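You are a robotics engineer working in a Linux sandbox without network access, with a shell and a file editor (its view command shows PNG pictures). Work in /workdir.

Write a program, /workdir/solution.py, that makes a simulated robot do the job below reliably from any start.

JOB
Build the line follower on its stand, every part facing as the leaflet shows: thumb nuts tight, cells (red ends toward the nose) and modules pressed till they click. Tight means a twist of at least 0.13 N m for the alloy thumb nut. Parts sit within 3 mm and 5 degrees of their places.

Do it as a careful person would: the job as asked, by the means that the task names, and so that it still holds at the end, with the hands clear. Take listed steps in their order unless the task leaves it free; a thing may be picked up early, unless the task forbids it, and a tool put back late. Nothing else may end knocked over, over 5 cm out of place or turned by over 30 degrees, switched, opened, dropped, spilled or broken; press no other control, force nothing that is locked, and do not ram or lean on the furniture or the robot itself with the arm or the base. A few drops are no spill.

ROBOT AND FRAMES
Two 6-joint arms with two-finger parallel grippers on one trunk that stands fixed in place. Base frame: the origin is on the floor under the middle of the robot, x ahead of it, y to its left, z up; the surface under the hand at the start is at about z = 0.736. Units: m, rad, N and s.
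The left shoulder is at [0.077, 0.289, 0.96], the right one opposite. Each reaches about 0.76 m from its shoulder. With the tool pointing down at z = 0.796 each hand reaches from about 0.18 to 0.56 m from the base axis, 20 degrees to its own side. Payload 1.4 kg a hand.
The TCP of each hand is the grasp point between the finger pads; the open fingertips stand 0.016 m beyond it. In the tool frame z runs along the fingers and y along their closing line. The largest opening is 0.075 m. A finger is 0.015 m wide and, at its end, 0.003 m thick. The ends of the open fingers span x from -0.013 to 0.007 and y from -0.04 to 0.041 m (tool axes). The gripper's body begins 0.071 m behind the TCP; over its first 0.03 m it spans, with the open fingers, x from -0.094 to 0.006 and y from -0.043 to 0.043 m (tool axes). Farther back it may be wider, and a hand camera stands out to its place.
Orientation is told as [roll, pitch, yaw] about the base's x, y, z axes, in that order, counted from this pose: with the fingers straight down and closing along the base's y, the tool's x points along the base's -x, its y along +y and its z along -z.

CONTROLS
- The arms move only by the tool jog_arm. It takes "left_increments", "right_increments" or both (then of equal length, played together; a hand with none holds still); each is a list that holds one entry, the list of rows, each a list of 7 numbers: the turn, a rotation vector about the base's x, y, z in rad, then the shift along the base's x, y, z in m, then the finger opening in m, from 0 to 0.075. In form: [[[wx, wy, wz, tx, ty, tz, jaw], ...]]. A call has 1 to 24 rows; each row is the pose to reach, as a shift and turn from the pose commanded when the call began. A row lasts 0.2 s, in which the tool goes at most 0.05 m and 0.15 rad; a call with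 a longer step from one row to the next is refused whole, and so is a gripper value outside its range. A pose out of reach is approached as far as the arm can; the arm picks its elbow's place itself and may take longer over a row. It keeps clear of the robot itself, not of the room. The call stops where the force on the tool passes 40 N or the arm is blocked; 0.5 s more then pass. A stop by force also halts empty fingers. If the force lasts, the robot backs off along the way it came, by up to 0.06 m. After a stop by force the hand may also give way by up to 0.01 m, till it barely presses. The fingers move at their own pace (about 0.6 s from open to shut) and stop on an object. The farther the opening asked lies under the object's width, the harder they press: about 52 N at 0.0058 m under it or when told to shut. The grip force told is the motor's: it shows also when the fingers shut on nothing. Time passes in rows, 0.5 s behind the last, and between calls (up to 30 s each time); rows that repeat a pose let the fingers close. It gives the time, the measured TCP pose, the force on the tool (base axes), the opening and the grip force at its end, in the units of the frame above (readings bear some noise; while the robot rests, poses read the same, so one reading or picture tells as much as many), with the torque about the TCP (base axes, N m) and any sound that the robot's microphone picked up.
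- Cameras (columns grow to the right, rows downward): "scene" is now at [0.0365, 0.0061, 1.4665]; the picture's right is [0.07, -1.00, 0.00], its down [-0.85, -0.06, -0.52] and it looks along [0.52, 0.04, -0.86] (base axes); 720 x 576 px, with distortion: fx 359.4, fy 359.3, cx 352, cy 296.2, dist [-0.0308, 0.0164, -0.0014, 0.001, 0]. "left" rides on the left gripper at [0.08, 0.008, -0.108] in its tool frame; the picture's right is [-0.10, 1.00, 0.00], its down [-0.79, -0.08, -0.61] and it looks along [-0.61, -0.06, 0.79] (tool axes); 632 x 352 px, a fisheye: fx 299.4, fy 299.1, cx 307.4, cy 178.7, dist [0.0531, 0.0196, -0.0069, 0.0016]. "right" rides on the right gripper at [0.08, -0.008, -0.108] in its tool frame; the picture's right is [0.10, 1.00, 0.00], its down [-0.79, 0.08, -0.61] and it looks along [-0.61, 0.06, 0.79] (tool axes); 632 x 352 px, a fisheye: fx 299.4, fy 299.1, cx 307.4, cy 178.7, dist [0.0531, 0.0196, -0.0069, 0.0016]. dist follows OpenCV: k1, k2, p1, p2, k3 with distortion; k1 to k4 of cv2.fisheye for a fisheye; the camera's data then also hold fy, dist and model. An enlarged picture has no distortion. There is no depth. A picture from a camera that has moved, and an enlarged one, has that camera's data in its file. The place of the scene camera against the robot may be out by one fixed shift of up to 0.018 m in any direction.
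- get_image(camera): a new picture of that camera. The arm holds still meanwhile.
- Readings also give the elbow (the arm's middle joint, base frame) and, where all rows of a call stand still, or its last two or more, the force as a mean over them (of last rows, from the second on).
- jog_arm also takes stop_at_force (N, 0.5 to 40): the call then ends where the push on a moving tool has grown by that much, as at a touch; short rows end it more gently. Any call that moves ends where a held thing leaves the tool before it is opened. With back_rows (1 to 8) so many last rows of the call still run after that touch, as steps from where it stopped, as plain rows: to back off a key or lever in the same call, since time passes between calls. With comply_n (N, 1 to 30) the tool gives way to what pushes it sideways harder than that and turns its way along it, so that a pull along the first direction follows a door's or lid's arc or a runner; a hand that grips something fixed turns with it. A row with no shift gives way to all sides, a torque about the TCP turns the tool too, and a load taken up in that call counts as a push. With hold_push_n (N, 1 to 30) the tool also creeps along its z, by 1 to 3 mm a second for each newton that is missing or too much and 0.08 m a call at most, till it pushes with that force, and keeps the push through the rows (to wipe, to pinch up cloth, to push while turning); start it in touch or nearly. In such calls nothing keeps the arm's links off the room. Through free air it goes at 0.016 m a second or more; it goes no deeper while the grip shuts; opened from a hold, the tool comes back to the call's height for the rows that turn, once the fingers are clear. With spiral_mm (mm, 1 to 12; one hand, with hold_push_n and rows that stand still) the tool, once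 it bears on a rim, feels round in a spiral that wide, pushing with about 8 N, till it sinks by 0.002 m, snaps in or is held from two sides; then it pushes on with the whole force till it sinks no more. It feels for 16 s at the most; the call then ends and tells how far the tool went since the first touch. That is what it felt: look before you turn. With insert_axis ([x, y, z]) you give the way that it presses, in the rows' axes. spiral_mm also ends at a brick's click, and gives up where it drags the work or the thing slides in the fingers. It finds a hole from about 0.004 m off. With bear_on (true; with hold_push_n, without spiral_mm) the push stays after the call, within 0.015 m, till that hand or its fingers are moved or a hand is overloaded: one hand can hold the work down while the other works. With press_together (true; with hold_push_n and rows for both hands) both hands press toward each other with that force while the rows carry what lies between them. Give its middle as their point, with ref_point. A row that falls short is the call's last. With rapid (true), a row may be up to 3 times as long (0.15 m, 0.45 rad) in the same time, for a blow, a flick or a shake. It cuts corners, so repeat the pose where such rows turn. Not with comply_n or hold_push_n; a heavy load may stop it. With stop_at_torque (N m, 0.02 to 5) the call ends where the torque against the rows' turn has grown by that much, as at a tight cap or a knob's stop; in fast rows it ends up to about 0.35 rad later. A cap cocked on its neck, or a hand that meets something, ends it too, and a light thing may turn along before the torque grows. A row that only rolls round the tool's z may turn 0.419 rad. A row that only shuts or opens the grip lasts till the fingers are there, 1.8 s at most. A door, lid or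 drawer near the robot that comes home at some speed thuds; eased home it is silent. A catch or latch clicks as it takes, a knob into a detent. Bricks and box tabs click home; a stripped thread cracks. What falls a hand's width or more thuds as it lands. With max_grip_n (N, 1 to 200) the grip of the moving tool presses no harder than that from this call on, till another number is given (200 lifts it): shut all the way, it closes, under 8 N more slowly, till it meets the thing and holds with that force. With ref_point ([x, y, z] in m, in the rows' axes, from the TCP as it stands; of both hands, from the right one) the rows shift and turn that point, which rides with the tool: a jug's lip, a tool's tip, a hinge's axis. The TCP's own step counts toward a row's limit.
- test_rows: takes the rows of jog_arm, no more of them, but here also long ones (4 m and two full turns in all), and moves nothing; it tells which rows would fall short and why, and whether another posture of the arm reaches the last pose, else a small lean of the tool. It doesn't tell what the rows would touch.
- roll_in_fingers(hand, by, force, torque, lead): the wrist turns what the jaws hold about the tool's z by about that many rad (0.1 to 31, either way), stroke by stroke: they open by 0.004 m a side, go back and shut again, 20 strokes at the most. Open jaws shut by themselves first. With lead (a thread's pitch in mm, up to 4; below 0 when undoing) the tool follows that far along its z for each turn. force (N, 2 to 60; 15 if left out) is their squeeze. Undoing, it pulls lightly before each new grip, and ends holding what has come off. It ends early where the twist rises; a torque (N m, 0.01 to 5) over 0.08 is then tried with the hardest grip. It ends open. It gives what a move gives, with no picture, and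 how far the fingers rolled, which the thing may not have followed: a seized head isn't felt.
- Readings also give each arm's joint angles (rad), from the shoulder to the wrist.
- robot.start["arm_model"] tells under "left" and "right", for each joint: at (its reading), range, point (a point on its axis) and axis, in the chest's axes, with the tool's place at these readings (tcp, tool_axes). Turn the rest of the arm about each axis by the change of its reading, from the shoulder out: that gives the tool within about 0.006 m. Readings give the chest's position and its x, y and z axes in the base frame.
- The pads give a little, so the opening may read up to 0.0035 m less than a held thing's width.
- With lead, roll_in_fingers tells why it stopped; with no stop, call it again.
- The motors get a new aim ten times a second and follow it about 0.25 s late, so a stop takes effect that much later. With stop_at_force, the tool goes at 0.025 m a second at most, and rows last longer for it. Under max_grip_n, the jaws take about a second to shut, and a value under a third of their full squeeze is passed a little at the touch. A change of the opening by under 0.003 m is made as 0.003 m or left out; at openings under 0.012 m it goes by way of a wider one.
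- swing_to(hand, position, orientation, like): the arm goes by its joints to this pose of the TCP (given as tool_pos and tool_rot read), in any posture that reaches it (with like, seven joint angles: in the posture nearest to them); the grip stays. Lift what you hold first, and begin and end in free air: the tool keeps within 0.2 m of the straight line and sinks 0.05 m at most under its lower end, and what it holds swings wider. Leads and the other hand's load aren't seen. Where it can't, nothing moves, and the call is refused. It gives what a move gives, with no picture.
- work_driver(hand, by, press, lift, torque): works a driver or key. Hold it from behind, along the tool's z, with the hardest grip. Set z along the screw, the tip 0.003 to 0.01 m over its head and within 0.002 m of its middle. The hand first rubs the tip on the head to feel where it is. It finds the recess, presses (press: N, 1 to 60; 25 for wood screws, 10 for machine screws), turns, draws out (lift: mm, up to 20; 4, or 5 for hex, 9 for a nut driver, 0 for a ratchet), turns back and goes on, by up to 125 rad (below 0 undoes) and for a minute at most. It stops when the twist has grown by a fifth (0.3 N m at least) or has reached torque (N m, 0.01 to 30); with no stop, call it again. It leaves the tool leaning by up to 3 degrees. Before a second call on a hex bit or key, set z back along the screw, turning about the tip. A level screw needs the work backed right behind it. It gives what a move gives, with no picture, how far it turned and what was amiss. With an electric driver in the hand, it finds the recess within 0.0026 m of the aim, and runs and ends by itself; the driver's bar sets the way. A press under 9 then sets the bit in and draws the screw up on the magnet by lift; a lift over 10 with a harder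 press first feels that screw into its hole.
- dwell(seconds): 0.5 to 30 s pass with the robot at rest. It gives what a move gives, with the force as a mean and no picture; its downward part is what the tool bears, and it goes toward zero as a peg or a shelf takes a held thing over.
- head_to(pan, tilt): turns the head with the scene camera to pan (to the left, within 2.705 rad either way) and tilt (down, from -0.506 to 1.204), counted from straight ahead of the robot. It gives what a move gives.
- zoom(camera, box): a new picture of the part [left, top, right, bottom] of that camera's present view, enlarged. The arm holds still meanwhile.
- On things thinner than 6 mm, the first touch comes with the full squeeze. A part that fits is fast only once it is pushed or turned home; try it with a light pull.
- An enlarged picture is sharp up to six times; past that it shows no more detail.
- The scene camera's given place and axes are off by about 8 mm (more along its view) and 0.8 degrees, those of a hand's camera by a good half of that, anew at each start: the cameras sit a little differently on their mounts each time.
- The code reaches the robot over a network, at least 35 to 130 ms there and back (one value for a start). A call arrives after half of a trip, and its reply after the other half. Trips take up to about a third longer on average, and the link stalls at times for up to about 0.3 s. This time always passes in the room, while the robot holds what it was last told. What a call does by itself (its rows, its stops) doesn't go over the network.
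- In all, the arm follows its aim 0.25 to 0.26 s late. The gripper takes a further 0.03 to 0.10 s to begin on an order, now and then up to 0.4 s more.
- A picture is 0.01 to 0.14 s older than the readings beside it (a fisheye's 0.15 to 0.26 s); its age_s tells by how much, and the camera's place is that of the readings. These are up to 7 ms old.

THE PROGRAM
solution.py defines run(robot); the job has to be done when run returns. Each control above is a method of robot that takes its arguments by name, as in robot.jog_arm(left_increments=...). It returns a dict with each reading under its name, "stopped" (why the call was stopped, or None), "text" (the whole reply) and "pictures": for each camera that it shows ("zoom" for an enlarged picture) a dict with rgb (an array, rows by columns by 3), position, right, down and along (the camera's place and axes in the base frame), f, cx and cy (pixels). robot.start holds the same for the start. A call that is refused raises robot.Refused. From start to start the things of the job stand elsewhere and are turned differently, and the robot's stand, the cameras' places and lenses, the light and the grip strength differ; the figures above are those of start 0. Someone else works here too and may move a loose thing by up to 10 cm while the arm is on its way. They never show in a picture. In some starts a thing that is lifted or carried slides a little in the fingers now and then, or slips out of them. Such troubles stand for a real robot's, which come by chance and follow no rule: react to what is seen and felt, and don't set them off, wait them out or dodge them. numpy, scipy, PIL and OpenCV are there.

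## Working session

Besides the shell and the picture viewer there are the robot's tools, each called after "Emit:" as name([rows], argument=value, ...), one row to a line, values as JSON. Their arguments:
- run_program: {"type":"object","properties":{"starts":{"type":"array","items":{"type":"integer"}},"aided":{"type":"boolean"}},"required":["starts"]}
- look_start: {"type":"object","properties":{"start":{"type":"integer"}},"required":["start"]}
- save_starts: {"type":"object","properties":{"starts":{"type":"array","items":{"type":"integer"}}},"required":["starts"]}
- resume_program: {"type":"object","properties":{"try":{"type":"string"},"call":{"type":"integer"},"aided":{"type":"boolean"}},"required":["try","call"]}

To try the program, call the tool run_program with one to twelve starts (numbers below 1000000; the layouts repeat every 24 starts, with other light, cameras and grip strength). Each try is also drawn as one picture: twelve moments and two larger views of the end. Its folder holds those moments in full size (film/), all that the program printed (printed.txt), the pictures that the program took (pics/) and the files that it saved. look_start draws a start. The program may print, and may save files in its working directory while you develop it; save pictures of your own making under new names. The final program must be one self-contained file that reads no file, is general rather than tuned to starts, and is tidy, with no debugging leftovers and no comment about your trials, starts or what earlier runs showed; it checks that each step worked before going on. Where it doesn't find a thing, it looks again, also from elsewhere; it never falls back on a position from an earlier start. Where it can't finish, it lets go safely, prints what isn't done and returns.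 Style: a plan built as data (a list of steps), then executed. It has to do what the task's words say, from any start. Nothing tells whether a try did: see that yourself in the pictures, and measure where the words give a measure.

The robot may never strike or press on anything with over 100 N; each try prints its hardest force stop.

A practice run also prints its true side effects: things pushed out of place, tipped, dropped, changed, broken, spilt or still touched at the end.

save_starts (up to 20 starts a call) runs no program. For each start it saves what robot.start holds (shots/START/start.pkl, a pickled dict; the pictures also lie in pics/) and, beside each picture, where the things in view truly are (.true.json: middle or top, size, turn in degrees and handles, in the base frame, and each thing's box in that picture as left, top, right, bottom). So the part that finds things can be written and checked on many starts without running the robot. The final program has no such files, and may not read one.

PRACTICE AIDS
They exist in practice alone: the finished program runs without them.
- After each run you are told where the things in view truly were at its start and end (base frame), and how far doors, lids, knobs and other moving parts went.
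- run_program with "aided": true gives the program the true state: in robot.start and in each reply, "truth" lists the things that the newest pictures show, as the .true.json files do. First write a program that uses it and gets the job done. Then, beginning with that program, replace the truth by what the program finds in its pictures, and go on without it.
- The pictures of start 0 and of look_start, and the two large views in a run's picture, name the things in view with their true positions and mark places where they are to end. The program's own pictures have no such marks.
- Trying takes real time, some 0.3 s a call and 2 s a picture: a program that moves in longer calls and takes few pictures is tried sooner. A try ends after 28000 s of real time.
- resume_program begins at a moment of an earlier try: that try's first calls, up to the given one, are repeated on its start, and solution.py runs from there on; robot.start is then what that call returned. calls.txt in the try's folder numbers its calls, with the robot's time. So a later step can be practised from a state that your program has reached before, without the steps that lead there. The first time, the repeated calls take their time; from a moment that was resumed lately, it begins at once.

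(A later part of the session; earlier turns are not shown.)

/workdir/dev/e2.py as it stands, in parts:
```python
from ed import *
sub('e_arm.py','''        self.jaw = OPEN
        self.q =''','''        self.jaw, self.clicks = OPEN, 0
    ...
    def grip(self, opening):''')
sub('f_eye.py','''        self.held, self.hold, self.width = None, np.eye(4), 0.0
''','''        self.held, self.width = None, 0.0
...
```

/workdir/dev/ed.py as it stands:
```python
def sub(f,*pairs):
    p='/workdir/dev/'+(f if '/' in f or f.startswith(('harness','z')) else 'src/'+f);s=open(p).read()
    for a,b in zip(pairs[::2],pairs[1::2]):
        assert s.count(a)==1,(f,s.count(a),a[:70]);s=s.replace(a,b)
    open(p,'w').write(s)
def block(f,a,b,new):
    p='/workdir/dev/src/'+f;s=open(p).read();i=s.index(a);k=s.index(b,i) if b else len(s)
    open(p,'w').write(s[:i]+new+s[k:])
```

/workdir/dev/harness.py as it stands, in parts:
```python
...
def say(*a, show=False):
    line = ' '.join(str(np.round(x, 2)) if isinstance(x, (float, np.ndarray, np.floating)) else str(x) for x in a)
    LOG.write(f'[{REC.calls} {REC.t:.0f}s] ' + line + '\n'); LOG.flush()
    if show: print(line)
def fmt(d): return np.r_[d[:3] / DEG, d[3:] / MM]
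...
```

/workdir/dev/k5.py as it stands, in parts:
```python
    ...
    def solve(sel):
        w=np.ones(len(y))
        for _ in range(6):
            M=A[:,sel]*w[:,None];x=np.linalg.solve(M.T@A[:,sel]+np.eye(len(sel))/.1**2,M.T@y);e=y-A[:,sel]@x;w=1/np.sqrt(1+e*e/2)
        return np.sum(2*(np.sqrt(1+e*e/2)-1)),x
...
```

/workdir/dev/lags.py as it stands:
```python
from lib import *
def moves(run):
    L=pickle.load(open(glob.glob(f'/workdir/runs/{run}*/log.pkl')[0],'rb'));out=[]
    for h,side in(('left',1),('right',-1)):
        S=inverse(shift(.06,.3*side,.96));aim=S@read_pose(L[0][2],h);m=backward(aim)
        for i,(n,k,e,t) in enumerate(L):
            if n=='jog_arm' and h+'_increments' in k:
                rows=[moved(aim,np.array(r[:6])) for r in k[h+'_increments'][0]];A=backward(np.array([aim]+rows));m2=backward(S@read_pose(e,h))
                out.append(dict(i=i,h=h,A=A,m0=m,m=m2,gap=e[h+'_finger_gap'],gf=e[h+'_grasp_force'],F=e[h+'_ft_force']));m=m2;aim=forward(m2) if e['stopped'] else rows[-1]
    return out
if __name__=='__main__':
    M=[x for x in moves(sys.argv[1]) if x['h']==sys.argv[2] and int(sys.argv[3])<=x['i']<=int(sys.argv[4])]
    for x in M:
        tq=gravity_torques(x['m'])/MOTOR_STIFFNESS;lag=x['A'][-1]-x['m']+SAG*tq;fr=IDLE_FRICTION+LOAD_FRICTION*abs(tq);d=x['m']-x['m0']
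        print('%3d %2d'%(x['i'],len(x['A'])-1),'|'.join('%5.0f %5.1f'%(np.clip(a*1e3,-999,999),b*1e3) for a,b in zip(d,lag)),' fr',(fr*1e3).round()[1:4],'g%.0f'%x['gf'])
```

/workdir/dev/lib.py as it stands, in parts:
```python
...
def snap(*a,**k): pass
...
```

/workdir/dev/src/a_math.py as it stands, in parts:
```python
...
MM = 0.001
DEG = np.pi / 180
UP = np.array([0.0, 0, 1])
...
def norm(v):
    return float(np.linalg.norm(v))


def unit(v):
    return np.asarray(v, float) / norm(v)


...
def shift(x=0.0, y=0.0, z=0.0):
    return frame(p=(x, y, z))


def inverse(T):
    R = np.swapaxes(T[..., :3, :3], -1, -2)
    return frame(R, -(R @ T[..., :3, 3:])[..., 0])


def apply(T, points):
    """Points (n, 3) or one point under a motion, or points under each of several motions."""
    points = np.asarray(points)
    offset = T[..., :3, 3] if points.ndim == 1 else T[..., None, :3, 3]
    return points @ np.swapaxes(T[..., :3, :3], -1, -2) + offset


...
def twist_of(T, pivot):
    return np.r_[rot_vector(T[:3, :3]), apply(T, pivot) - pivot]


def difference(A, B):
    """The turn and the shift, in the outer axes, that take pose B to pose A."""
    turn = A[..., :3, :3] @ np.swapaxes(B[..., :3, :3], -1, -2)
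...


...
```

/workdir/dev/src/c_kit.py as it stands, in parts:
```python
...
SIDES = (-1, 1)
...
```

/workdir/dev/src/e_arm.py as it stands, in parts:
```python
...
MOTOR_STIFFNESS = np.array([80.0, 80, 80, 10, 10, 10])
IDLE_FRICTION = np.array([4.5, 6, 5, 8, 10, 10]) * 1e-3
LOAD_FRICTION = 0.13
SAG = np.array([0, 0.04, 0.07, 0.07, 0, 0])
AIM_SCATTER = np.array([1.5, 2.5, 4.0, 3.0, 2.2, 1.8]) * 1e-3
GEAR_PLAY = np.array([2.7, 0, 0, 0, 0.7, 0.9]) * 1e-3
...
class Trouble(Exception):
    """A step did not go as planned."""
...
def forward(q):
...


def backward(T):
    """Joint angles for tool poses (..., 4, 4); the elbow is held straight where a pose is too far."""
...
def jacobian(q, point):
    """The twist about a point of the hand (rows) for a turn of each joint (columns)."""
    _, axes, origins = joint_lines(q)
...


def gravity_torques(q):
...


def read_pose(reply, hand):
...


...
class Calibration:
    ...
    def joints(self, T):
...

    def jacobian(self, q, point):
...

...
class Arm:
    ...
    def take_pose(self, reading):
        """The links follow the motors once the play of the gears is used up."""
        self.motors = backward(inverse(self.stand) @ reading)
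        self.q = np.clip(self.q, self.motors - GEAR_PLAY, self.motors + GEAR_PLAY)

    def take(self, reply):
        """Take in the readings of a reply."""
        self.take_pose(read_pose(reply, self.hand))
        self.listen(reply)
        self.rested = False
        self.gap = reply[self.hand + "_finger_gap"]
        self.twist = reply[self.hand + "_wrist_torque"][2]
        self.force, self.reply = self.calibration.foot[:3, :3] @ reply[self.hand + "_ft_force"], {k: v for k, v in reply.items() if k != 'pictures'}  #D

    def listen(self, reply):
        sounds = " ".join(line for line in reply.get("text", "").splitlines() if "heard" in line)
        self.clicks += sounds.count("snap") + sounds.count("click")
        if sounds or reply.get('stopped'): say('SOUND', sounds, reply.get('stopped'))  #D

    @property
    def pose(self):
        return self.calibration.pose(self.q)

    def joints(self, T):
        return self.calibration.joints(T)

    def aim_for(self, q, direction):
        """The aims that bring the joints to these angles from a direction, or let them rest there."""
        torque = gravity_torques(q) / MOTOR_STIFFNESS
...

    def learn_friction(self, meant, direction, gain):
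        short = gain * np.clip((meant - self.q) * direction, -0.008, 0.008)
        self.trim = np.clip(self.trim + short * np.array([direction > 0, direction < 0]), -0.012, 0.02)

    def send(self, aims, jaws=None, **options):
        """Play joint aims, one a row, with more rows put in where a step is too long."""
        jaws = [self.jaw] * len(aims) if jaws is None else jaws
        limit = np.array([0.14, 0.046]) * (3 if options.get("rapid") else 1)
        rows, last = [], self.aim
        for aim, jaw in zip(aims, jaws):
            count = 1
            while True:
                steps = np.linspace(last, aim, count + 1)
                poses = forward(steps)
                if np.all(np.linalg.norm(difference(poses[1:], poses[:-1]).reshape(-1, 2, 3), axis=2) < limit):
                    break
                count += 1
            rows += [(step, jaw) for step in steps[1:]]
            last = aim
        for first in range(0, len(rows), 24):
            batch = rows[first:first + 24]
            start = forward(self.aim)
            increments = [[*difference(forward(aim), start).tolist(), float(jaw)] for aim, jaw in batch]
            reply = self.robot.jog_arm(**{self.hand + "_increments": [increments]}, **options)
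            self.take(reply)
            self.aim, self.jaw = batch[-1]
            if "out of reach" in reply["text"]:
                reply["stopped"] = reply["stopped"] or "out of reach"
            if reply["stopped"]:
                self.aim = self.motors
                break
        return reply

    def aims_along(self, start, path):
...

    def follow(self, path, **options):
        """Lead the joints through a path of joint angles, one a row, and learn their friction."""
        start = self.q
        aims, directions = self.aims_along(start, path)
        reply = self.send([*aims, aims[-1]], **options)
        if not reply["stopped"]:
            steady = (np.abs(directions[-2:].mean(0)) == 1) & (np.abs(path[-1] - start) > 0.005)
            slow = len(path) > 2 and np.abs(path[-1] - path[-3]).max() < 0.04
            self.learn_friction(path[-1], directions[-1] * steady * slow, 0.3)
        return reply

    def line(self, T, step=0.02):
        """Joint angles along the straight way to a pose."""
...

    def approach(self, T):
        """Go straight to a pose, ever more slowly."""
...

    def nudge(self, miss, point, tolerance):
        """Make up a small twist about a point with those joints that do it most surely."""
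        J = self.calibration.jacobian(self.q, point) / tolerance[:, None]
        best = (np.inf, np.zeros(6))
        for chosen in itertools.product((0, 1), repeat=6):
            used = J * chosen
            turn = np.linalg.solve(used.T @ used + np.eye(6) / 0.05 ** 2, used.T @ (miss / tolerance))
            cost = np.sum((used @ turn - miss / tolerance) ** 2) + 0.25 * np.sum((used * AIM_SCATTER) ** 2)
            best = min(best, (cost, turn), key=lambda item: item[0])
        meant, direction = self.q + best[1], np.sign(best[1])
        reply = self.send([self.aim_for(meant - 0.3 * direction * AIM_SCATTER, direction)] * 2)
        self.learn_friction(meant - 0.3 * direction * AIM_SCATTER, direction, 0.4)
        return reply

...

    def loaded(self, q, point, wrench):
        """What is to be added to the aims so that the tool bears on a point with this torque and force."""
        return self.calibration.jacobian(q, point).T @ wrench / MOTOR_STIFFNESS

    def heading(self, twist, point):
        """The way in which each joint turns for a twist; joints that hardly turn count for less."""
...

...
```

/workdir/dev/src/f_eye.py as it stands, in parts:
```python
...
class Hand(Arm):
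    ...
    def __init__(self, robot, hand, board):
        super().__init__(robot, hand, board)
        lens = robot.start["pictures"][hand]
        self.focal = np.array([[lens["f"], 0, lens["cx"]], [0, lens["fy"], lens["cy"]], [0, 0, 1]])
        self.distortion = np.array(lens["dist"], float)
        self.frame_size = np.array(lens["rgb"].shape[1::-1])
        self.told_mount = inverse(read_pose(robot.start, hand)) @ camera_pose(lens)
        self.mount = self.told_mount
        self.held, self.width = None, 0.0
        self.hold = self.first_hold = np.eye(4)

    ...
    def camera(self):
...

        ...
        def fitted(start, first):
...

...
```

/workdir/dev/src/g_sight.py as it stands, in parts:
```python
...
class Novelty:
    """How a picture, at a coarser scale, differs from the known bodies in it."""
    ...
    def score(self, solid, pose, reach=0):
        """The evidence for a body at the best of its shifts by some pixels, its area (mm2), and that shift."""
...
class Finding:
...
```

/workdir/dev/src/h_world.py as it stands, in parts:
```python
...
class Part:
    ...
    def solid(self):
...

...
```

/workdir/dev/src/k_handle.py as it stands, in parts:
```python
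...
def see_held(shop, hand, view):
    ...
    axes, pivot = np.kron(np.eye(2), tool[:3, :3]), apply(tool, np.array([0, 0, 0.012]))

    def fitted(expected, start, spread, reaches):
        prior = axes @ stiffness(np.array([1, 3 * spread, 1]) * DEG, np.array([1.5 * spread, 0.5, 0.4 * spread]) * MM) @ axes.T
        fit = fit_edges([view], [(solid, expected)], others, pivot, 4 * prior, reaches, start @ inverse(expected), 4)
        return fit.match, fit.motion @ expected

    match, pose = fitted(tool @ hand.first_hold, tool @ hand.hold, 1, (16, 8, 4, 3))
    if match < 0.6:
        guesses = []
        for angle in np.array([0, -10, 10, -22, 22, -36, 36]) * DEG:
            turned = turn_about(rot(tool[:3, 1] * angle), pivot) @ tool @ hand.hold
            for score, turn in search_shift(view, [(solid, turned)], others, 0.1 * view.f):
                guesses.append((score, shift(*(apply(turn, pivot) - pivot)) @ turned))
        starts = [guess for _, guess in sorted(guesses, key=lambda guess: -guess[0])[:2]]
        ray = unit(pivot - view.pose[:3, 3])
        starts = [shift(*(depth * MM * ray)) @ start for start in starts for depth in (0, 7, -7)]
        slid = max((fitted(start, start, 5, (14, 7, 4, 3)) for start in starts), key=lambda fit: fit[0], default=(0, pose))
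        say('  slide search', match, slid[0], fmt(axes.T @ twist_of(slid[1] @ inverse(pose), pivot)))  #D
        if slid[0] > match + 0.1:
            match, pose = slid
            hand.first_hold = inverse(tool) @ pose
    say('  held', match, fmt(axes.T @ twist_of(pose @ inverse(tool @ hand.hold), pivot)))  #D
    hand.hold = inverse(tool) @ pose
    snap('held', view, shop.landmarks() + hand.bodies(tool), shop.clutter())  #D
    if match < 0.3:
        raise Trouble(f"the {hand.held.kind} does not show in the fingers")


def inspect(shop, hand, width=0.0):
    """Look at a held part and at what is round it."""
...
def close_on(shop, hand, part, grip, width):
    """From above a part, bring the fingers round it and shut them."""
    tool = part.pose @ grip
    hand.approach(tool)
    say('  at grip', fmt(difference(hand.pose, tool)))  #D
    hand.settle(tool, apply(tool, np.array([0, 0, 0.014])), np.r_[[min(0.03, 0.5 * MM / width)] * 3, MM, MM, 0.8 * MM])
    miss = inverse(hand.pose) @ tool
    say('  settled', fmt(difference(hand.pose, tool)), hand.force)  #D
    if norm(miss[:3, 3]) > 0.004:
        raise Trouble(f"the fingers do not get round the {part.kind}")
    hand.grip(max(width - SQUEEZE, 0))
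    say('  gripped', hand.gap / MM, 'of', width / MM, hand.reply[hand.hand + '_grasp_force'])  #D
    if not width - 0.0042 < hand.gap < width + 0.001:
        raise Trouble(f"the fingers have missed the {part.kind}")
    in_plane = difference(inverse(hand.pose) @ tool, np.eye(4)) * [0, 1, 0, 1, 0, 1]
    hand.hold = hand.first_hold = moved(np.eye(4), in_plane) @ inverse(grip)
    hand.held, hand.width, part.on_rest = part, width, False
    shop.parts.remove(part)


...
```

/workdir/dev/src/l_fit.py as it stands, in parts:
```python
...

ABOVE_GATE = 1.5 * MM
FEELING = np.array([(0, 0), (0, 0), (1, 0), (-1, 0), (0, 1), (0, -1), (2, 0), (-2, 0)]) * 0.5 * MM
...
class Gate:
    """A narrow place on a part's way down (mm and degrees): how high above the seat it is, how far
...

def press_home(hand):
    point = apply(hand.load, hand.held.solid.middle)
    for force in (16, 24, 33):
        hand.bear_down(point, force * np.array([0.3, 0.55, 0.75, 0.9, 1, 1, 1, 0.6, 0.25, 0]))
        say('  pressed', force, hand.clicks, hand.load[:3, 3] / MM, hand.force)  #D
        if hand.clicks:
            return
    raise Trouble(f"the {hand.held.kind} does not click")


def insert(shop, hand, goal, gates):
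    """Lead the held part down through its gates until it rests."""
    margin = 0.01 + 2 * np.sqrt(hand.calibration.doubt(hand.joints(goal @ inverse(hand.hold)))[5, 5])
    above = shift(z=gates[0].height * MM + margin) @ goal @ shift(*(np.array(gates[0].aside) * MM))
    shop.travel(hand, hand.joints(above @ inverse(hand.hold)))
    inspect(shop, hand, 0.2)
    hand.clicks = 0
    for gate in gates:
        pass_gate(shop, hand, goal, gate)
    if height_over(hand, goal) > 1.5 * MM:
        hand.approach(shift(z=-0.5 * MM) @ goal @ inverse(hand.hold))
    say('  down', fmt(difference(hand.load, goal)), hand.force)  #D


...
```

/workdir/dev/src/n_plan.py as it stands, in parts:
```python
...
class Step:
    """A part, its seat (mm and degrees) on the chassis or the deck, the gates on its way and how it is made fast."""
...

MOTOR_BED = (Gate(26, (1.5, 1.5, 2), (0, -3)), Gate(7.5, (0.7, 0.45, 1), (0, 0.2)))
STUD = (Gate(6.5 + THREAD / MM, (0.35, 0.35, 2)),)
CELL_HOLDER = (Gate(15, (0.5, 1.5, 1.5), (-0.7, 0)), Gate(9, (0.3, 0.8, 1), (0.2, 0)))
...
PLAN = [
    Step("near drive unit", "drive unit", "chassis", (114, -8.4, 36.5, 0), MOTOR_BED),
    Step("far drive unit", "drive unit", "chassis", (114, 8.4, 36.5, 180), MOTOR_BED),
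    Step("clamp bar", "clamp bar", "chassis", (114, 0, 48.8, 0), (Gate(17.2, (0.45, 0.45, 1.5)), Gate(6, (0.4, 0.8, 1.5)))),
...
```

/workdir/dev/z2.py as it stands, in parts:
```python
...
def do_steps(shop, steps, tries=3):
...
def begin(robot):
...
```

```bash
cd /workdir/dev; cat > e4.py <<'E'
from ed import *
sub('e_arm.py','LOAD_FRICTION = 0.13\nSAG = np.array([0, 0.04, 0.07, 0.07, 0, 0])','LOAD_FRICTION = 0.145\nSAG = np.array([0, 0.03, 0.07, 0.07, 0.07, 0])\nFLEX = np.array([0.03, 0.056, 0.035, 0.05, 0.055, 0.04])',
'''        """The links follow the motors once the play of the gears is used up."""
        self.motors = backward(inverse(self.stand) @ reading)
        self.q = np.clip(self.q, self.motors - GEAR_PLAY, self.motors + GEAR_PLAY)
''','''        """The links follow the motors once the give and the play of the gears are used up."""
        self.motors = backward(inverse(self.stand) @ reading)
        driven = self.motors - FLEX * (self.aim - self.motors)
        self.q = np.clip(self.q, driven - GEAR_PLAY, driven + GEAR_PLAY)
''','''        self.take_pose(read_pose(reply, self.hand))
''','''        if reply.get("stopped"):
            self.aim = backward(inverse(self.stand) @ read_pose(reply, self.hand))
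        self.take_pose(read_pose(reply, self.hand))
''','''            self.take(reply)
            self.aim, self.jaw = batch[-1]
            if "out of reach" in reply["text"]:
                reply["stopped"] = reply["stopped"] or "out of reach"
            if reply["stopped"]:
                self.aim = self.motors
                break
''','''            if "out of reach" in reply["text"]:
                reply["stopped"] = reply["stopped"] or "out of reach"
            self.aim, self.jaw = batch[-1]
            self.take(reply)
            if reply["stopped"]:
                break
''','''        short = gain * np.clip((meant - self.q) * direction, -0.008, 0.008)
        self.trim = np.clip(self.trim + short * np.array([direction > 0, direction < 0]), -0.012, 0.02)
''','''        short = gain * np.clip((meant - self.q) * direction, -0.008, 0.008)
        self.trim = np.clip(self.trim + short * np.where([direction > 0, direction < 0], 1, 0.25), -0.012, 0.02)
''','directions[-1] * steady * slow, 0.3)','directions[-1] * steady * slow, 0.4)')
block('e_arm.py','    def nudge(self','    def loaded(self','''    def nudge(self, miss, point, gauge):
        """Make up a small twist about a point with those joints that do it most surely."""
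        J, miss = gauge @ self.calibration.jacobian(self.q, point), gauge @ miss
        best = (np.inf, np.zeros(6))
        for chosen in itertools.product((0, 1), repeat=6):
            used = J * chosen
            turn = np.linalg.solve(used.T @ used + np.eye(6) / 0.05 ** 2, used.T @ miss)
            cost = np.sum((used @ turn - miss) ** 2) + 0.25 * np.sum((used * AIM_SCATTER) ** 2)
            best = min(best, (cost, turn), key=lambda item: item[0])
        start, direction = self.q, np.sign(best[1])
        meant = start + np.clip(best[1], -0.05, 0.05) - 0.3 * direction * AIM_SCATTER
        self.send([self.aim_for(meant, direction)] * 2)
        stuck = (self.q - start) * direction < 0.3 * np.abs(best[1])
        self.learn_friction(meant + stuck * direction * AIM_SCATTER, direction, 0.5)
        say('    nudge', best[1] / MM, (self.q - start) / MM)  #D

    def settle(self, T, point, gauge, tries=4):
        """Nudge the tool to a pose; the gauge turns a twist about a point into multiples of what is allowed."""
        for _ in range(tries):
            miss = twist_of(T @ inverse(self.pose), point)
            if np.abs(gauge @ miss).max() < 1:
                break
            self.nudge(miss, point, gauge)

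''')
sub('k_handle.py','np.r_[[min(0.03, 0.5 * MM / width)] * 3, MM, MM, 0.8 * MM])','np.diag(1 / np.r_[[min(0.03, 0.5 * MM / width)] * 3, MM, MM, 0.8 * MM]))',
'''    if match < 0.6:
        guesses = []''','''    if match < min(0.6, hand.match - 0.1):
        guesses = []''',
'''        slid = max((fitted(start, start, 5, (14, 7, 4, 3)) for start in starts), key=lambda fit: fit[0], default=(0, pose))
        say('  slide search', match, slid[0], fmt(axes.T @ twist_of(slid[1] @ inverse(pose), pivot)))  #D
        if slid[0] > match + 0.1:
            match, pose = slid
            hand.first_hold = inverse(tool) @ pose
''','''        novelty = Novelty(view, others, 4, 15)
        still, *slides = [Finding(hand.held.kind, pose, *novelty.score(solid, pose)[:2], match)
                          for match, pose in [(match, pose)] + [fitted(start, start, 5, (14, 7, 4, 3)) for start in starts]]
        slid = max(slides, key=lambda found: found.worth, default=still)
        say('  slide search', match, still.worth, slid.match, slid.worth, fmt(axes.T @ twist_of(slid.pose @ inverse(pose), pivot)))  #D
        if slid.match > match + 0.1 and slid.worth > still.worth:
            match, pose = slid.match, slid.pose
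            hand.first_hold = inverse(tool) @ pose
''','''    hand.hold = inverse(tool) @ pose
    snap(''','''    hand.hold, hand.match = inverse(tool) @ pose, match
    snap(''','hand.held, hand.width, part.on_rest = part, width, False','hand.held, hand.width, hand.match, part.on_rest = part, width, 1.0, False')
sub('f_eye.py','self.held, self.width = None, 0.0','self.held, self.width, self.match = None, 0.0, 1.0')
block('l_fit.py','    @property\n    def tolerance','def press_home','''    def gauge(self, slant):
        """What counts is how far a part is from the slanted line along which it will be dipped."""
        x, y, turn = self.play
        skew = np.eye(6)
        skew[3:5, 5] = -slant[:2]
        return skew / np.r_[[max(turn, 0.7) * DEG] * 2, turn * DEG, x * MM, y * MM, 1.2 * MM][:, None]


def height_over(hand, goal):
    middle = hand.held.solid.middle
    return apply(hand.load, middle)[2] - apply(goal, middle)[2]


def watch(shop, hand):
    """Look at the held part near its seat, where there is no room to make up for a big slide."""
    hold = hand.hold
    inspect(shop, hand)
    slide = difference(hand.hold, hold)
    if norm(slide[:3]) > 6 * DEG or norm(slide[3:]) > 4 * MM:
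        raise Trouble(f"the {hand.held.kind} has slid in the fingers")


def line_up(shop, hand, target, point, gauge):
    """Bring the held part to a pose, as the camera sees it."""
    for _ in range(3):
        hand.settle(target @ inverse(hand.hold), point, gauge)
        watch(shop, hand)
        miss = twist_of(target @ inverse(hand.load), point)
        say('  line up', fmt(miss), gauge @ miss)  #D
        if np.abs(gauge @ miss).max() < 1.3:
            return
    hand.settle(target @ inverse(hand.hold), point, gauge)


def pass_gate(shop, hand, goal, gate):
    """The part is dipped in by the shoulder alone: with all other joints at rest its way is known best."""
    way = shift(*gate.aside * np.full(2, MM)) @ goal
    height = gate.height * MM
    point = apply(way, hand.held.solid.middle * [1, 1, 0]) + height * UP
    depth = min(height + 0.5 * MM, 4.5 * MM)
    for toward, across in FEELING:
        sight = unit((point - hand.camera[:3, 3]) * [1, 1, 0])
        swing = hand.calibration.jacobian(hand.q, point)[3:, 1]
        offset = toward * sight + across * np.cross(UP, sight)
        start = shift(*(offset + height * UP + ABOVE_GATE * swing / swing[2])) @ way
        if abs(height_over(hand, start)) > 2 * MM:
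            hand.approach(start @ inverse(hand.hold))
        line_up(shop, hand, start, point, gate.gauge(swing / swing[2]))
        fall = height_over(hand, goal) - height
        dipped = [hand.q + np.eye(6)[1] * sink / -swing[2] for sink in (fall, fall + 1.5 * MM, fall + 2.5 * MM)]
        inside = hand.joints(shift(*(offset + (height - depth) * UP)) @ way @ inverse(hand.hold))
        hand.send([*hand.aims_along(hand.q, dipped)[0]] + [hand.aim_for(inside, hand.heading(np.r_[0, 0, 0, -UP], point))] * 2)
        say('  dipped', fmt(difference(hand.load, goal)), 'gate', gate.height, hand.force)  #D
        if height_over(hand, goal) > height - 3.5 * MM:
            watch(shop, hand)
            say('  seen  ', fmt(difference(hand.load, goal)))  #D
        if height_over(hand, goal) < height - 0.4 * depth:
            return
        hand.follow(hand.line(shift(z=height + 4 * MM - height_over(hand, goal)) @ hand.pose, 0.002))
    raise Trouble(f"the {hand.held.kind} does not go into its seat")


''')
sub('l_fit.py','ABOVE_GATE = 1.5 * MM','ABOVE_GATE = 2.2 * MM','''shift(z=gates[0].height * MM + margin) @ goal @ shift(*(np.array(gates[0].aside) * MM))''','''shift(*gates[0].aside * np.full(2, MM), gates[0].height * MM + margin) @ goal''')
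sub('n_plan.py','''MOTOR_BED = (Gate(26, (1.5, 1.5, 2), (0, -3)), Gate(7.5, (0.7, 0.45, 1), (0, 0.2)))
''','''NEAR_BED, FAR_BED = ((Gate(26, (2, 1.5, 2), (0, 3 * side)), Gate(7.5, (0.8, 0.5, 1), (0, -0.2 * side))) for side in SIDES)
''','0), MOTOR_BED),\n    Step("far','0), NEAR_BED),\n    Step("far','180), MOTOR_BED)','180), FAR_BED)')
E
python e4.py; cat > z3.py <<'E'
def experiment(robot):
    do_steps(begin(robot), range(2, 7), 1)
E
python build.py z2.py z3.py ../runs/020_start12/cp_0116_after1.pkl
```

```text
resume 020_start12 116
```

Emit:
resume_program(try="020_start12", call=116, aided=true)

```text
start 12: the program ran to its end; ended at 250 s after 29 calls; force stops 0; side effects: none; picture: runs/021_start12/film.png
truly, at the start (base frame, m): drive unit middle [0.47, 0.47, 0.778], turned -82.0 degrees; drive unit middle [0.484, 0.371, 0.778], turned -82.0 degrees; clamp bar middle [0.422, 0.541, 0.761], turned -82.0 degrees; upper deck middle [0.598, -0.106, 0.762], turned -82.0 degrees; lithium cell middle [0.395, 0.635, 0.743], turned 73.0 degrees; line sensor middle [0.446, -0.031, 0.753], turned -82.0 degrees; lithium cell middle [0.587, 0.363, 0.755], turned 76.0 degrees; line sensor middle [0.651, -0.199, 0.753], turned -152.0 degrees; alloy thumb nut middle [0.594, 0.145, 0.752], turned -96.0 degrees; alloy thumb nut middle [0.513, -0.158, 0.752], turned -167.0 degrees; alloy thumb nut middle [0.367, -0.098, 0.74], turned -113.0 degrees; controller board middle [0.412, -0.262, 0.749], turned -88.0 degrees; driver module middle [0.569, -0.238, 0.755], turned -52.0 degrees; buzzer module middle [0.556, -0.177, 0.755], turned -75.0 degrees; range sensor middle [0.483, -0.277, 0.754], turned -78.0 degrees
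truly, at the end (base frame, m): drive unit middle [0.551, 0.046, 0.782], turned 98.0 degrees; drive unit middle [0.471, 0.035, 0.782], turned -82.0 degrees; clamp bar middle [0.511, 0.041, 0.798], turned -82.0 degrees; upper deck middle [0.598, -0.106, 0.762], turned -82.0 degrees; lithium cell middle [0.395, 0.635, 0.743], turned 73.0 degrees; line sensor middle [0.446, -0.031, 0.753], turned -82.0 degrees; lithium cell middle [0.588, 0.363, 0.755], turned 76.0 degrees; line sensor middle [0.651, -0.199, 0.753], turned -152.0 degrees; alloy thumb nut middle [0.594, 0.145, 0.752], turned -96.0 degrees; alloy thumb nut middle [0.513, -0.158, 0.752], turned -167.0 degrees; alloy thumb nut middle [0.367, -0.098, 0.74], turned -113.0 degrees; controller board middle [0.412, -0.263, 0.748], turned -87.0 degrees; driver module middle [0.569, -0.238, 0.755], turned -52.0 degrees; buzzer module middle [0.556, -0.177, 0.755], turned -75.0 degrees; range sensor middle [0.483, -0.277, 0.754], turned -78.0 degrees; robot chassis middle [0.496, 0.154, 0.783], turned -82.0 degrees
TROUBLE 3 the thumb nut is no longer where it was
calls 145 sim 248 real 45
```

```bash
cd /workdir/dev; ./L 021 200; ./L 020 200 | grep PARTS | cut -c1-10; grep PARTS ../runs/020*/log.txt; ./M 021 3 420 144 145
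```

```text
[116 212s] === STEP 2 clamp bar
[116 212s] start clamp bar 2.04 left width 18.0 34.0 along [0. 0.34 -0.94] tip [0. -28.77 2.19] 1
[117 216s] travel left 15 to [-395.28 -52.36 62.39] miss [0.3 -0.02 0.03 -1.28 1.88 3.17] None
[118 216s] look 0.6 269 [-0.24 -0.55 -0.17 -1.56 0.49 -0.22]
[119 216s] study [-394. -20. 15.] [('clam', 1, 1225, 1043, 0.77), ('clam', 1, 1225, 1043, 0.77)]
[119 216s] found off by [-0.79 -0.62 -0.35 -0.38 -0.2 1.61]
[120 219s] at grip [0.39 -0.18 0.19 -1.37 1.65 0.02]
[121 220s] nudge [0. 0. 0. 8.42 2.08 2.24] [0. -0.92 1.26 7.4 18.14 3.94]
[122 221s] nudge [0. 0. 0. 0. -15.48 0.] [0. -0.09 -0.56 1.83 -5.54 0.34]
[123 222s] nudge [0. 0. 0. 0. -9.65 1.84] [0. 0.54 -0.31 -1.01 -6.09 0.47]
[123 222s] settled [0.16 -0.62 -0.18 0.36 0.39 -0.11] [0.63 0.22 -0.]
[124 223s] gripped 16.8 of 18.0 44.2
[126 224s] look 0.54 128 [0.02 0.2 -0.3 0.95 -0.51 1.21]
[126 224s] held 0.64 [-0.34 -0.32 0.6 0.11 0.11 0.06]
[126 224s] stop 0.19 True [114. 0. 51.8] tilt 0.0 along [0.01 0.34 -0.94] 34.0
[127 228s] travel left 15 to [117.99 -32.88 97.48] miss [0.23 -0.45 -0.42 3.95 0.81 2.84] None
[128 228s] look 0.78 823 [-0.14 0.04 -0.01 -0.1 1.63 -0.02]
[128 228s] held 0.62 [0.23 0. -0.27 -0.06 -0.01 -0.01]
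[130 232s] nudge [0. 2.44 0. -5.31 -1.72 0.] [0. -1.99 3.22 -13.8 -3.73 0.02]
[131 233s] nudge [0. 2.82 0. 5.29 1.97 0.] [0. 0.56 -1.34 1.12 7.67 0.]
[132 234s] nudge [0. 2.91 0. 5.45 -5.66 0.] [0. 6.94 -1.08 5.88 -4.77 0.]
[133 235s] nudge [0. -3.47 0. 0. 0. 6.54] [0. -1.45 0.96 0.99 -0.01 10.39]
[134 235s] look 0.75 496 [-0.05 -0.02 -0.02 0.23 -0.05 -0.25]
[134 235s] held 0.6 [-0.26 0.03 0.06 0.04 0.04 0.03]
[134 235s] line up [0.05 -0.35 0.55 -0.39 -0.13 -0.96] [0.04 -0.23 0.37 -0.43 0.18 -0.8]
[135 237s] dipped [-0.42 0.82 -0.52 -0.84 -0.61 7.02] gate 17.2 [1.23 0.85 1.49]
[136 238s] nudge [0. -1.84 0. -5.36 0. -10.65] [0. -4.69 1.01 -6.17 0. -10.03]
[137 238s] look 0.74 574 [0.03 -0.01 -0.02 -0.09 -0.02 0.18]
[137 238s] held 0.7 [0.01 0.01 -0.06 0.01 0. -0.01]
[137 238s] line up [-0.03 -0.23 -0.05 -0.18 -0.56 -1.36] [-0.02 -0.15 -0.04 0.3 -0.3 -1.13]
[138 240s] dipped [-0.25 0.48 0.07 -0.59 -0.26 0.05] gate 6 [2.14 0.73 4.29]
[138 240s] down [-0.25 0.48 0.07 -0.59 -0.26 0.05] [2.14 0.73 4.29]
[141 243s] look 0.7 679 [-0.04 -0.02 0. -0.19 -0.14 -0.1]
[141 243s] located clamp bar 0.77 [0.17 -2.56 0.06 -0.29 0.38 -0.61]
[141 243s] TRUTH clamp [113.6 -0.9 52.5] y0 t4 chass [-0.4 -0.1 37.5] y0 t0
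[141 243s] done 2 30 s 25 calls
[141 243s] === STEP 3 nut on the clamp bar
[141 243s] start thumb nut 1.35 left width 17.8 33.8 along [-0.05 0.17 -0.98] tip [-0.48 1.79 2.75] 1
[142 248s] travel left 17 to [241.99 -183.72 27.21] miss [-0.88 1.08 0.75 -4.39 -3.21 -9.44] None
[143 248s] look 0.22 16 [0. 0. 0. 0. 0. 0.]
[144 248s] study [246.12 -179.64 -5.86] [('thum', 89, -48, 61, 0.01), ('thum', 0, -229, 270, 0.0), ('thum', 89, -48, 61, 0.01), ('thum', 90, -91, 115, 0.01)]
[145 248s] study [235.13 -244.62 -5.] [('thum', 43, 80, 128, 0.01), ('thum', 43, 80, 128, 0.01), ('thum', 43, 70, 153, 0.01), ('thum', 89, 63, 121, 0.02)]
[145 248s] TROUBLE 3 the thumb nut is no longer where it was
[41 121s] 
[41 121s] PARTS thum [ 246. -180.   -6.] rang [425. -72.   8.] cont [ 400. -140.    3.] driv [398.  19.   9.] line [371. 106.   7.] line [176. -74.   7.] thum [311. -25.   6.] buzz [336.  15.   9.] thum [ 231. -162.   -6.] cell [-491.  -33.   -3.] cell [-195.  119.    9.]
```

View /workdir/pics/m1.png

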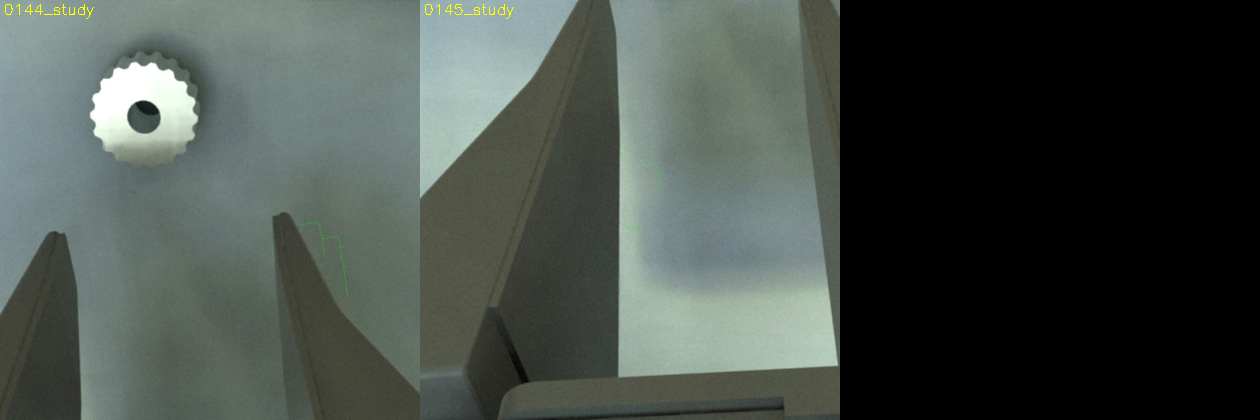

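```bash
cd /workdir/dev; ./L 020 110 | sed -n '1,36p' | grep -v travel; ls ../runs/020*/ | grep look | head -3; ./M 020 3 420 7_look $(ls ../runs/020*/ | grep look | sed -n '2,3p' | sed 's/s0*//; s/.jpg//'); cp ../pics/m1.png /tmp/a.png; ./M 021 3 420 141_loc 143 137; python -c "
import cv2,numpy as np
cv2.imwrite('/workdir/pics/m1.png',np.vstack([cv2.imread('/tmp/a.png'),cv2.imread('/workdir/pics/m1.png')]))"
```

```text
[1 0s] board 0.81 
[10 12s] look 0.2 156 [0. 0. 0. 0. 0. 0.]
[11 12s] study [13.64 -43.47 7.] [('driv', 80, 95, 385, 0.22), ('driv', 80, 95, 385, 0.22), ('buzz', 103, 54, 
[12 12s] study [215.99 -141.01 -4.89] [('rang', 0, 678, 763, 0.08), ('rang', 0, 678, 763, 0.08), ('rang', 0, 6
[13 12s] study [191.74 -96.19 7.] [('line', 0, 729, 483, 0.33), ('line', 0, 729, 483, 0.33), ('line', 0, 734, 
[14 12s] study [247.55 -180.53 -5.] [('thum', 0, 642, 318, 0.65), ('thum', 0, 642, 318, 0.65), ('thum', 43, 54
[15 12s] study [-109.77 -109.11 7.] [('thum', 89, -283, 239, 0.06), ('thum', 89, -283, 239, 0.06), ('thum', 90
[16 12s] study [-106.71 -91.14 7.] [('thum', 89, -283, 242, 0.01), ('thum', 89, -283, 242, 0.01), ('thum', 89,
[18 58s] look 0.54 348 [8.28 2.41 -0.24 10.53 0.84 14.01]
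[19 58s] study [423.43 -70.62 3.78] [('rang', 91, 2546, 1338, 0.76), ('rang', 91, 2546, 1338, 0.76), ('rang', 
[20 58s] study [401.16 -140.2 -1.99] [('cont', 30, 1215, 792, 0.69), ('cont', 30, 1215, 792, 0.69), ('cont', 3
[21 58s] study [397.96 19.99 7.] [('driv', 0, 1302, 689, 0.76), ('driv', 0, 1302, 689, 0.76), ('driv', 0, 1030
[22 58s] study [371.42 105.7 7.] [('line', 0, 1118, 534, 0.76), ('line', 0, 1118, 534, 0.76), ('line', 0, 1118
[23 58s] study [176.41 -72.32 7.] [('line', 0, 937, 424, 0.73), ('line', 0, 937, 424, 0.73), ('line', 0, 937, 
[24 58s] study [310.11 -24.4 7.] [('thum', 0, 592, 294, 0.71), ('thum', 0, 592, 294, 0.71), ('thum', 43, 491, 
[25 58s] study [335.89 14.47 7.] [('buzz', 0, 459, 294, 0.72), ('buzz', 0, 459, 294, 0.72), ('buzz', 0, 459, 2
[25 58s] strips 0.0 0.33
[26 58s] study [232.08 -161.84 -5.] [('thum', 0, 534, 285, 0.79), ('thum', 0, 534, 285, 0.79), ('thum', 43, 46
[27 58s] study [133.25 -51.1 7.] [('thum', 72, -29, 310, 0.13), ('thum', 72, -29, 310, 0.13), ('thum', 81, -42
[29 100s] look 0.79 570 [-0.56 -0.62 0.33 -2.63 10.49 -13.07]
[30 100s] study [21.18 97.4 7.] [('thum', 0, 463, 290, 0.71), ('thum', 0, 463, 290, 0.71), ('thum', 179, 400, 
[31 100s] study [135.78 -36.07 7.] [('thum', 75, -96, 272, 0.17), ('thum', 75, -96, 272, 0.17), ('thum', 79, -
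[34 111s] look 0.75 753 [-0.14 -3.1 -1.22 25.32 8.7 6.8]
[35 111s] study [96.34 -51.42 7.] [('thum', 73, -98, 399, 0.09), ('thum', 73, -98, 399, 0.09), ('thum', 78, -1
[37 116s] look 0.63 341 [0.39 -0.58 -0.07 3.99 -5.62 1.02]
[38 116s] study [-490.53 -32.87 -5.] [('cell', 142, 2586, 1130, 0.64), ('cell', 142, 2586, 1130, 0.64), ('cell
[40 121s] look 0.75 743 [-0.28 -0.01 -0.06 -0.62 -1.18 -1.59]
[41 121s] study [-193.55 119.34 7.] [('cell', 142, 2906, 1267, 0.82), ('cell', 142, 2906, 1267, 0.82), ('cell'
s0010_look.jpg
s0018_look.jpg
s0029_look.jpg
```

View /workdir/pics/m1.png

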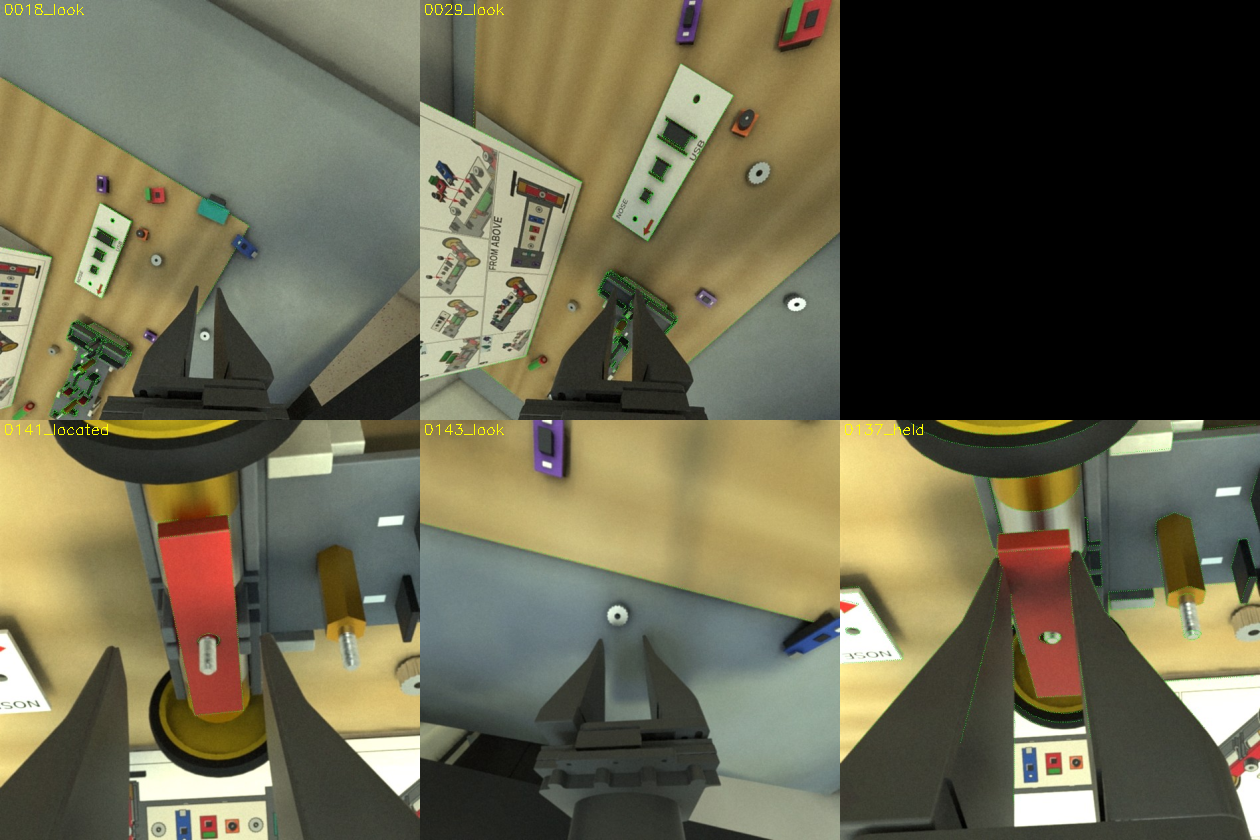

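```bash
cd /workdir/dev; cat > fr1.py <<'E'
from lags import *
for run,h in (('020','left'),('020','right'),('014','right'),('010','right'),('011','right')):
    try: M=[x for x in moves(run) if x['h']==h and (run!='020' or x['i']<130)]
    except Exception as e: print(run,e);continue
    print(run,h,len(M))
    for j in range(6):
        A=[];b=[]
        for x in M:
            tq=(gravity_torques(x['m'])/MOTOR_STIFFNESS)[j];d=(x['m']-x['m0'])[j];lag=(x['A'][-1]-x['m'])[j];fr=IDLE_FRICTION[j]+.13*abs(tq)
            steps=np.diff(x['A'][:,j]);last=steps[abs(steps)>3e-4]
            if abs(d)>.004 and len(last) and last[-1]*d>0 and lag*np.sign(d)>.25*fr and len(x['A'])<9:
                pay=-jacobian(x['m'],apply(forward(x['m']),np.array([0,0,.016])))[5,j]*9.8/MOTOR_STIFFNESS[j]*(x['gf']>20 and x['gap']<.009 and run=='020')
                A.append([np.sign(d),np.sign(d)*abs(tq),-tq,-pay]);b.append(lag)
        if len(b)<8: continue
        A=np.array(A);b=np.array(b);p0=np.array([IDLE_FRICTION[j],.14,.05,.05]);P=np.diag(1/np.array([.003,.06,.1,.1])**2);w=np.ones(len(b))
        for _ in range(4):
            p=p0+np.linalg.solve((A.T*w)@A/.003**2+P,(A.T*w)@(b-A@p0)/.003**2);w=1/(1+((b-A@p)/.006)**2)
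        print('  j',j+1,len(b),'a %.1f b %.3f s %.3f m %.3f'%(p[0]*1e3,*p[1:]),'mad %.1f'%(1.48e3*np.median(abs(b-A@p))),'tq %.0f..%.0f'%(-A[:,2].max()*1e3,-A[:,2].min()*1e3))
E
python fr1.py; ls ../runs/020*/pics | head
```

```text
020 left 66
  j 1 11 a 6.9 b 0.140 s 0.050 m 0.050 mad 2.9 tq 0..0
  j 2 16 a 5.4 b 0.152 s 0.003 m 0.062 mad 3.4 tq 111..156
  j 3 14 a 5.1 b 0.165 s 0.101 m 0.074 mad 4.9 tq 57..72
  j 4 22 a 9.1 b 0.078 s 0.005 m 0.032 mad 2.9 tq -14..67
  j 5 17 a 9.8 b 0.190 s 0.060 m 0.121 mad 2.8 tq -25..19
  j 6 12 a 9.5 b 0.139 s 0.057 m 0.063 mad 2.3 tq -1..0
020 right 5
014 right 29
  j 2 11 a 5.7 b 0.115 s 0.020 m 0.050 mad 3.6 tq 46..137
  j 3 10 a 5.5 b 0.146 s -0.015 m 0.050 mad 7.3 tq 59..69
  j 4 12 a 8.0 b 0.122 s -0.034 m 0.050 mad 6.2 tq -17..42
010 right 2
011 right 44
  j 2 13 a 4.0 b 0.127 s 0.016 m 0.050 mad 10.0 tq 45..146
  j 3 10 a 6.1 b 0.144 s 0.016 m 0.050 mad 6.4 tq 55..69
  j 4 9 a 7.3 b 0.139 s 0.016 m 0.050 mad 1.1 tq -50..42
000_left.json
000_left.png
000_right.json
000_right.png
000_scene.json
000_scene.png
001_zoom.json
001_zoom.png
002_zoom.json
002_zoom.png
```

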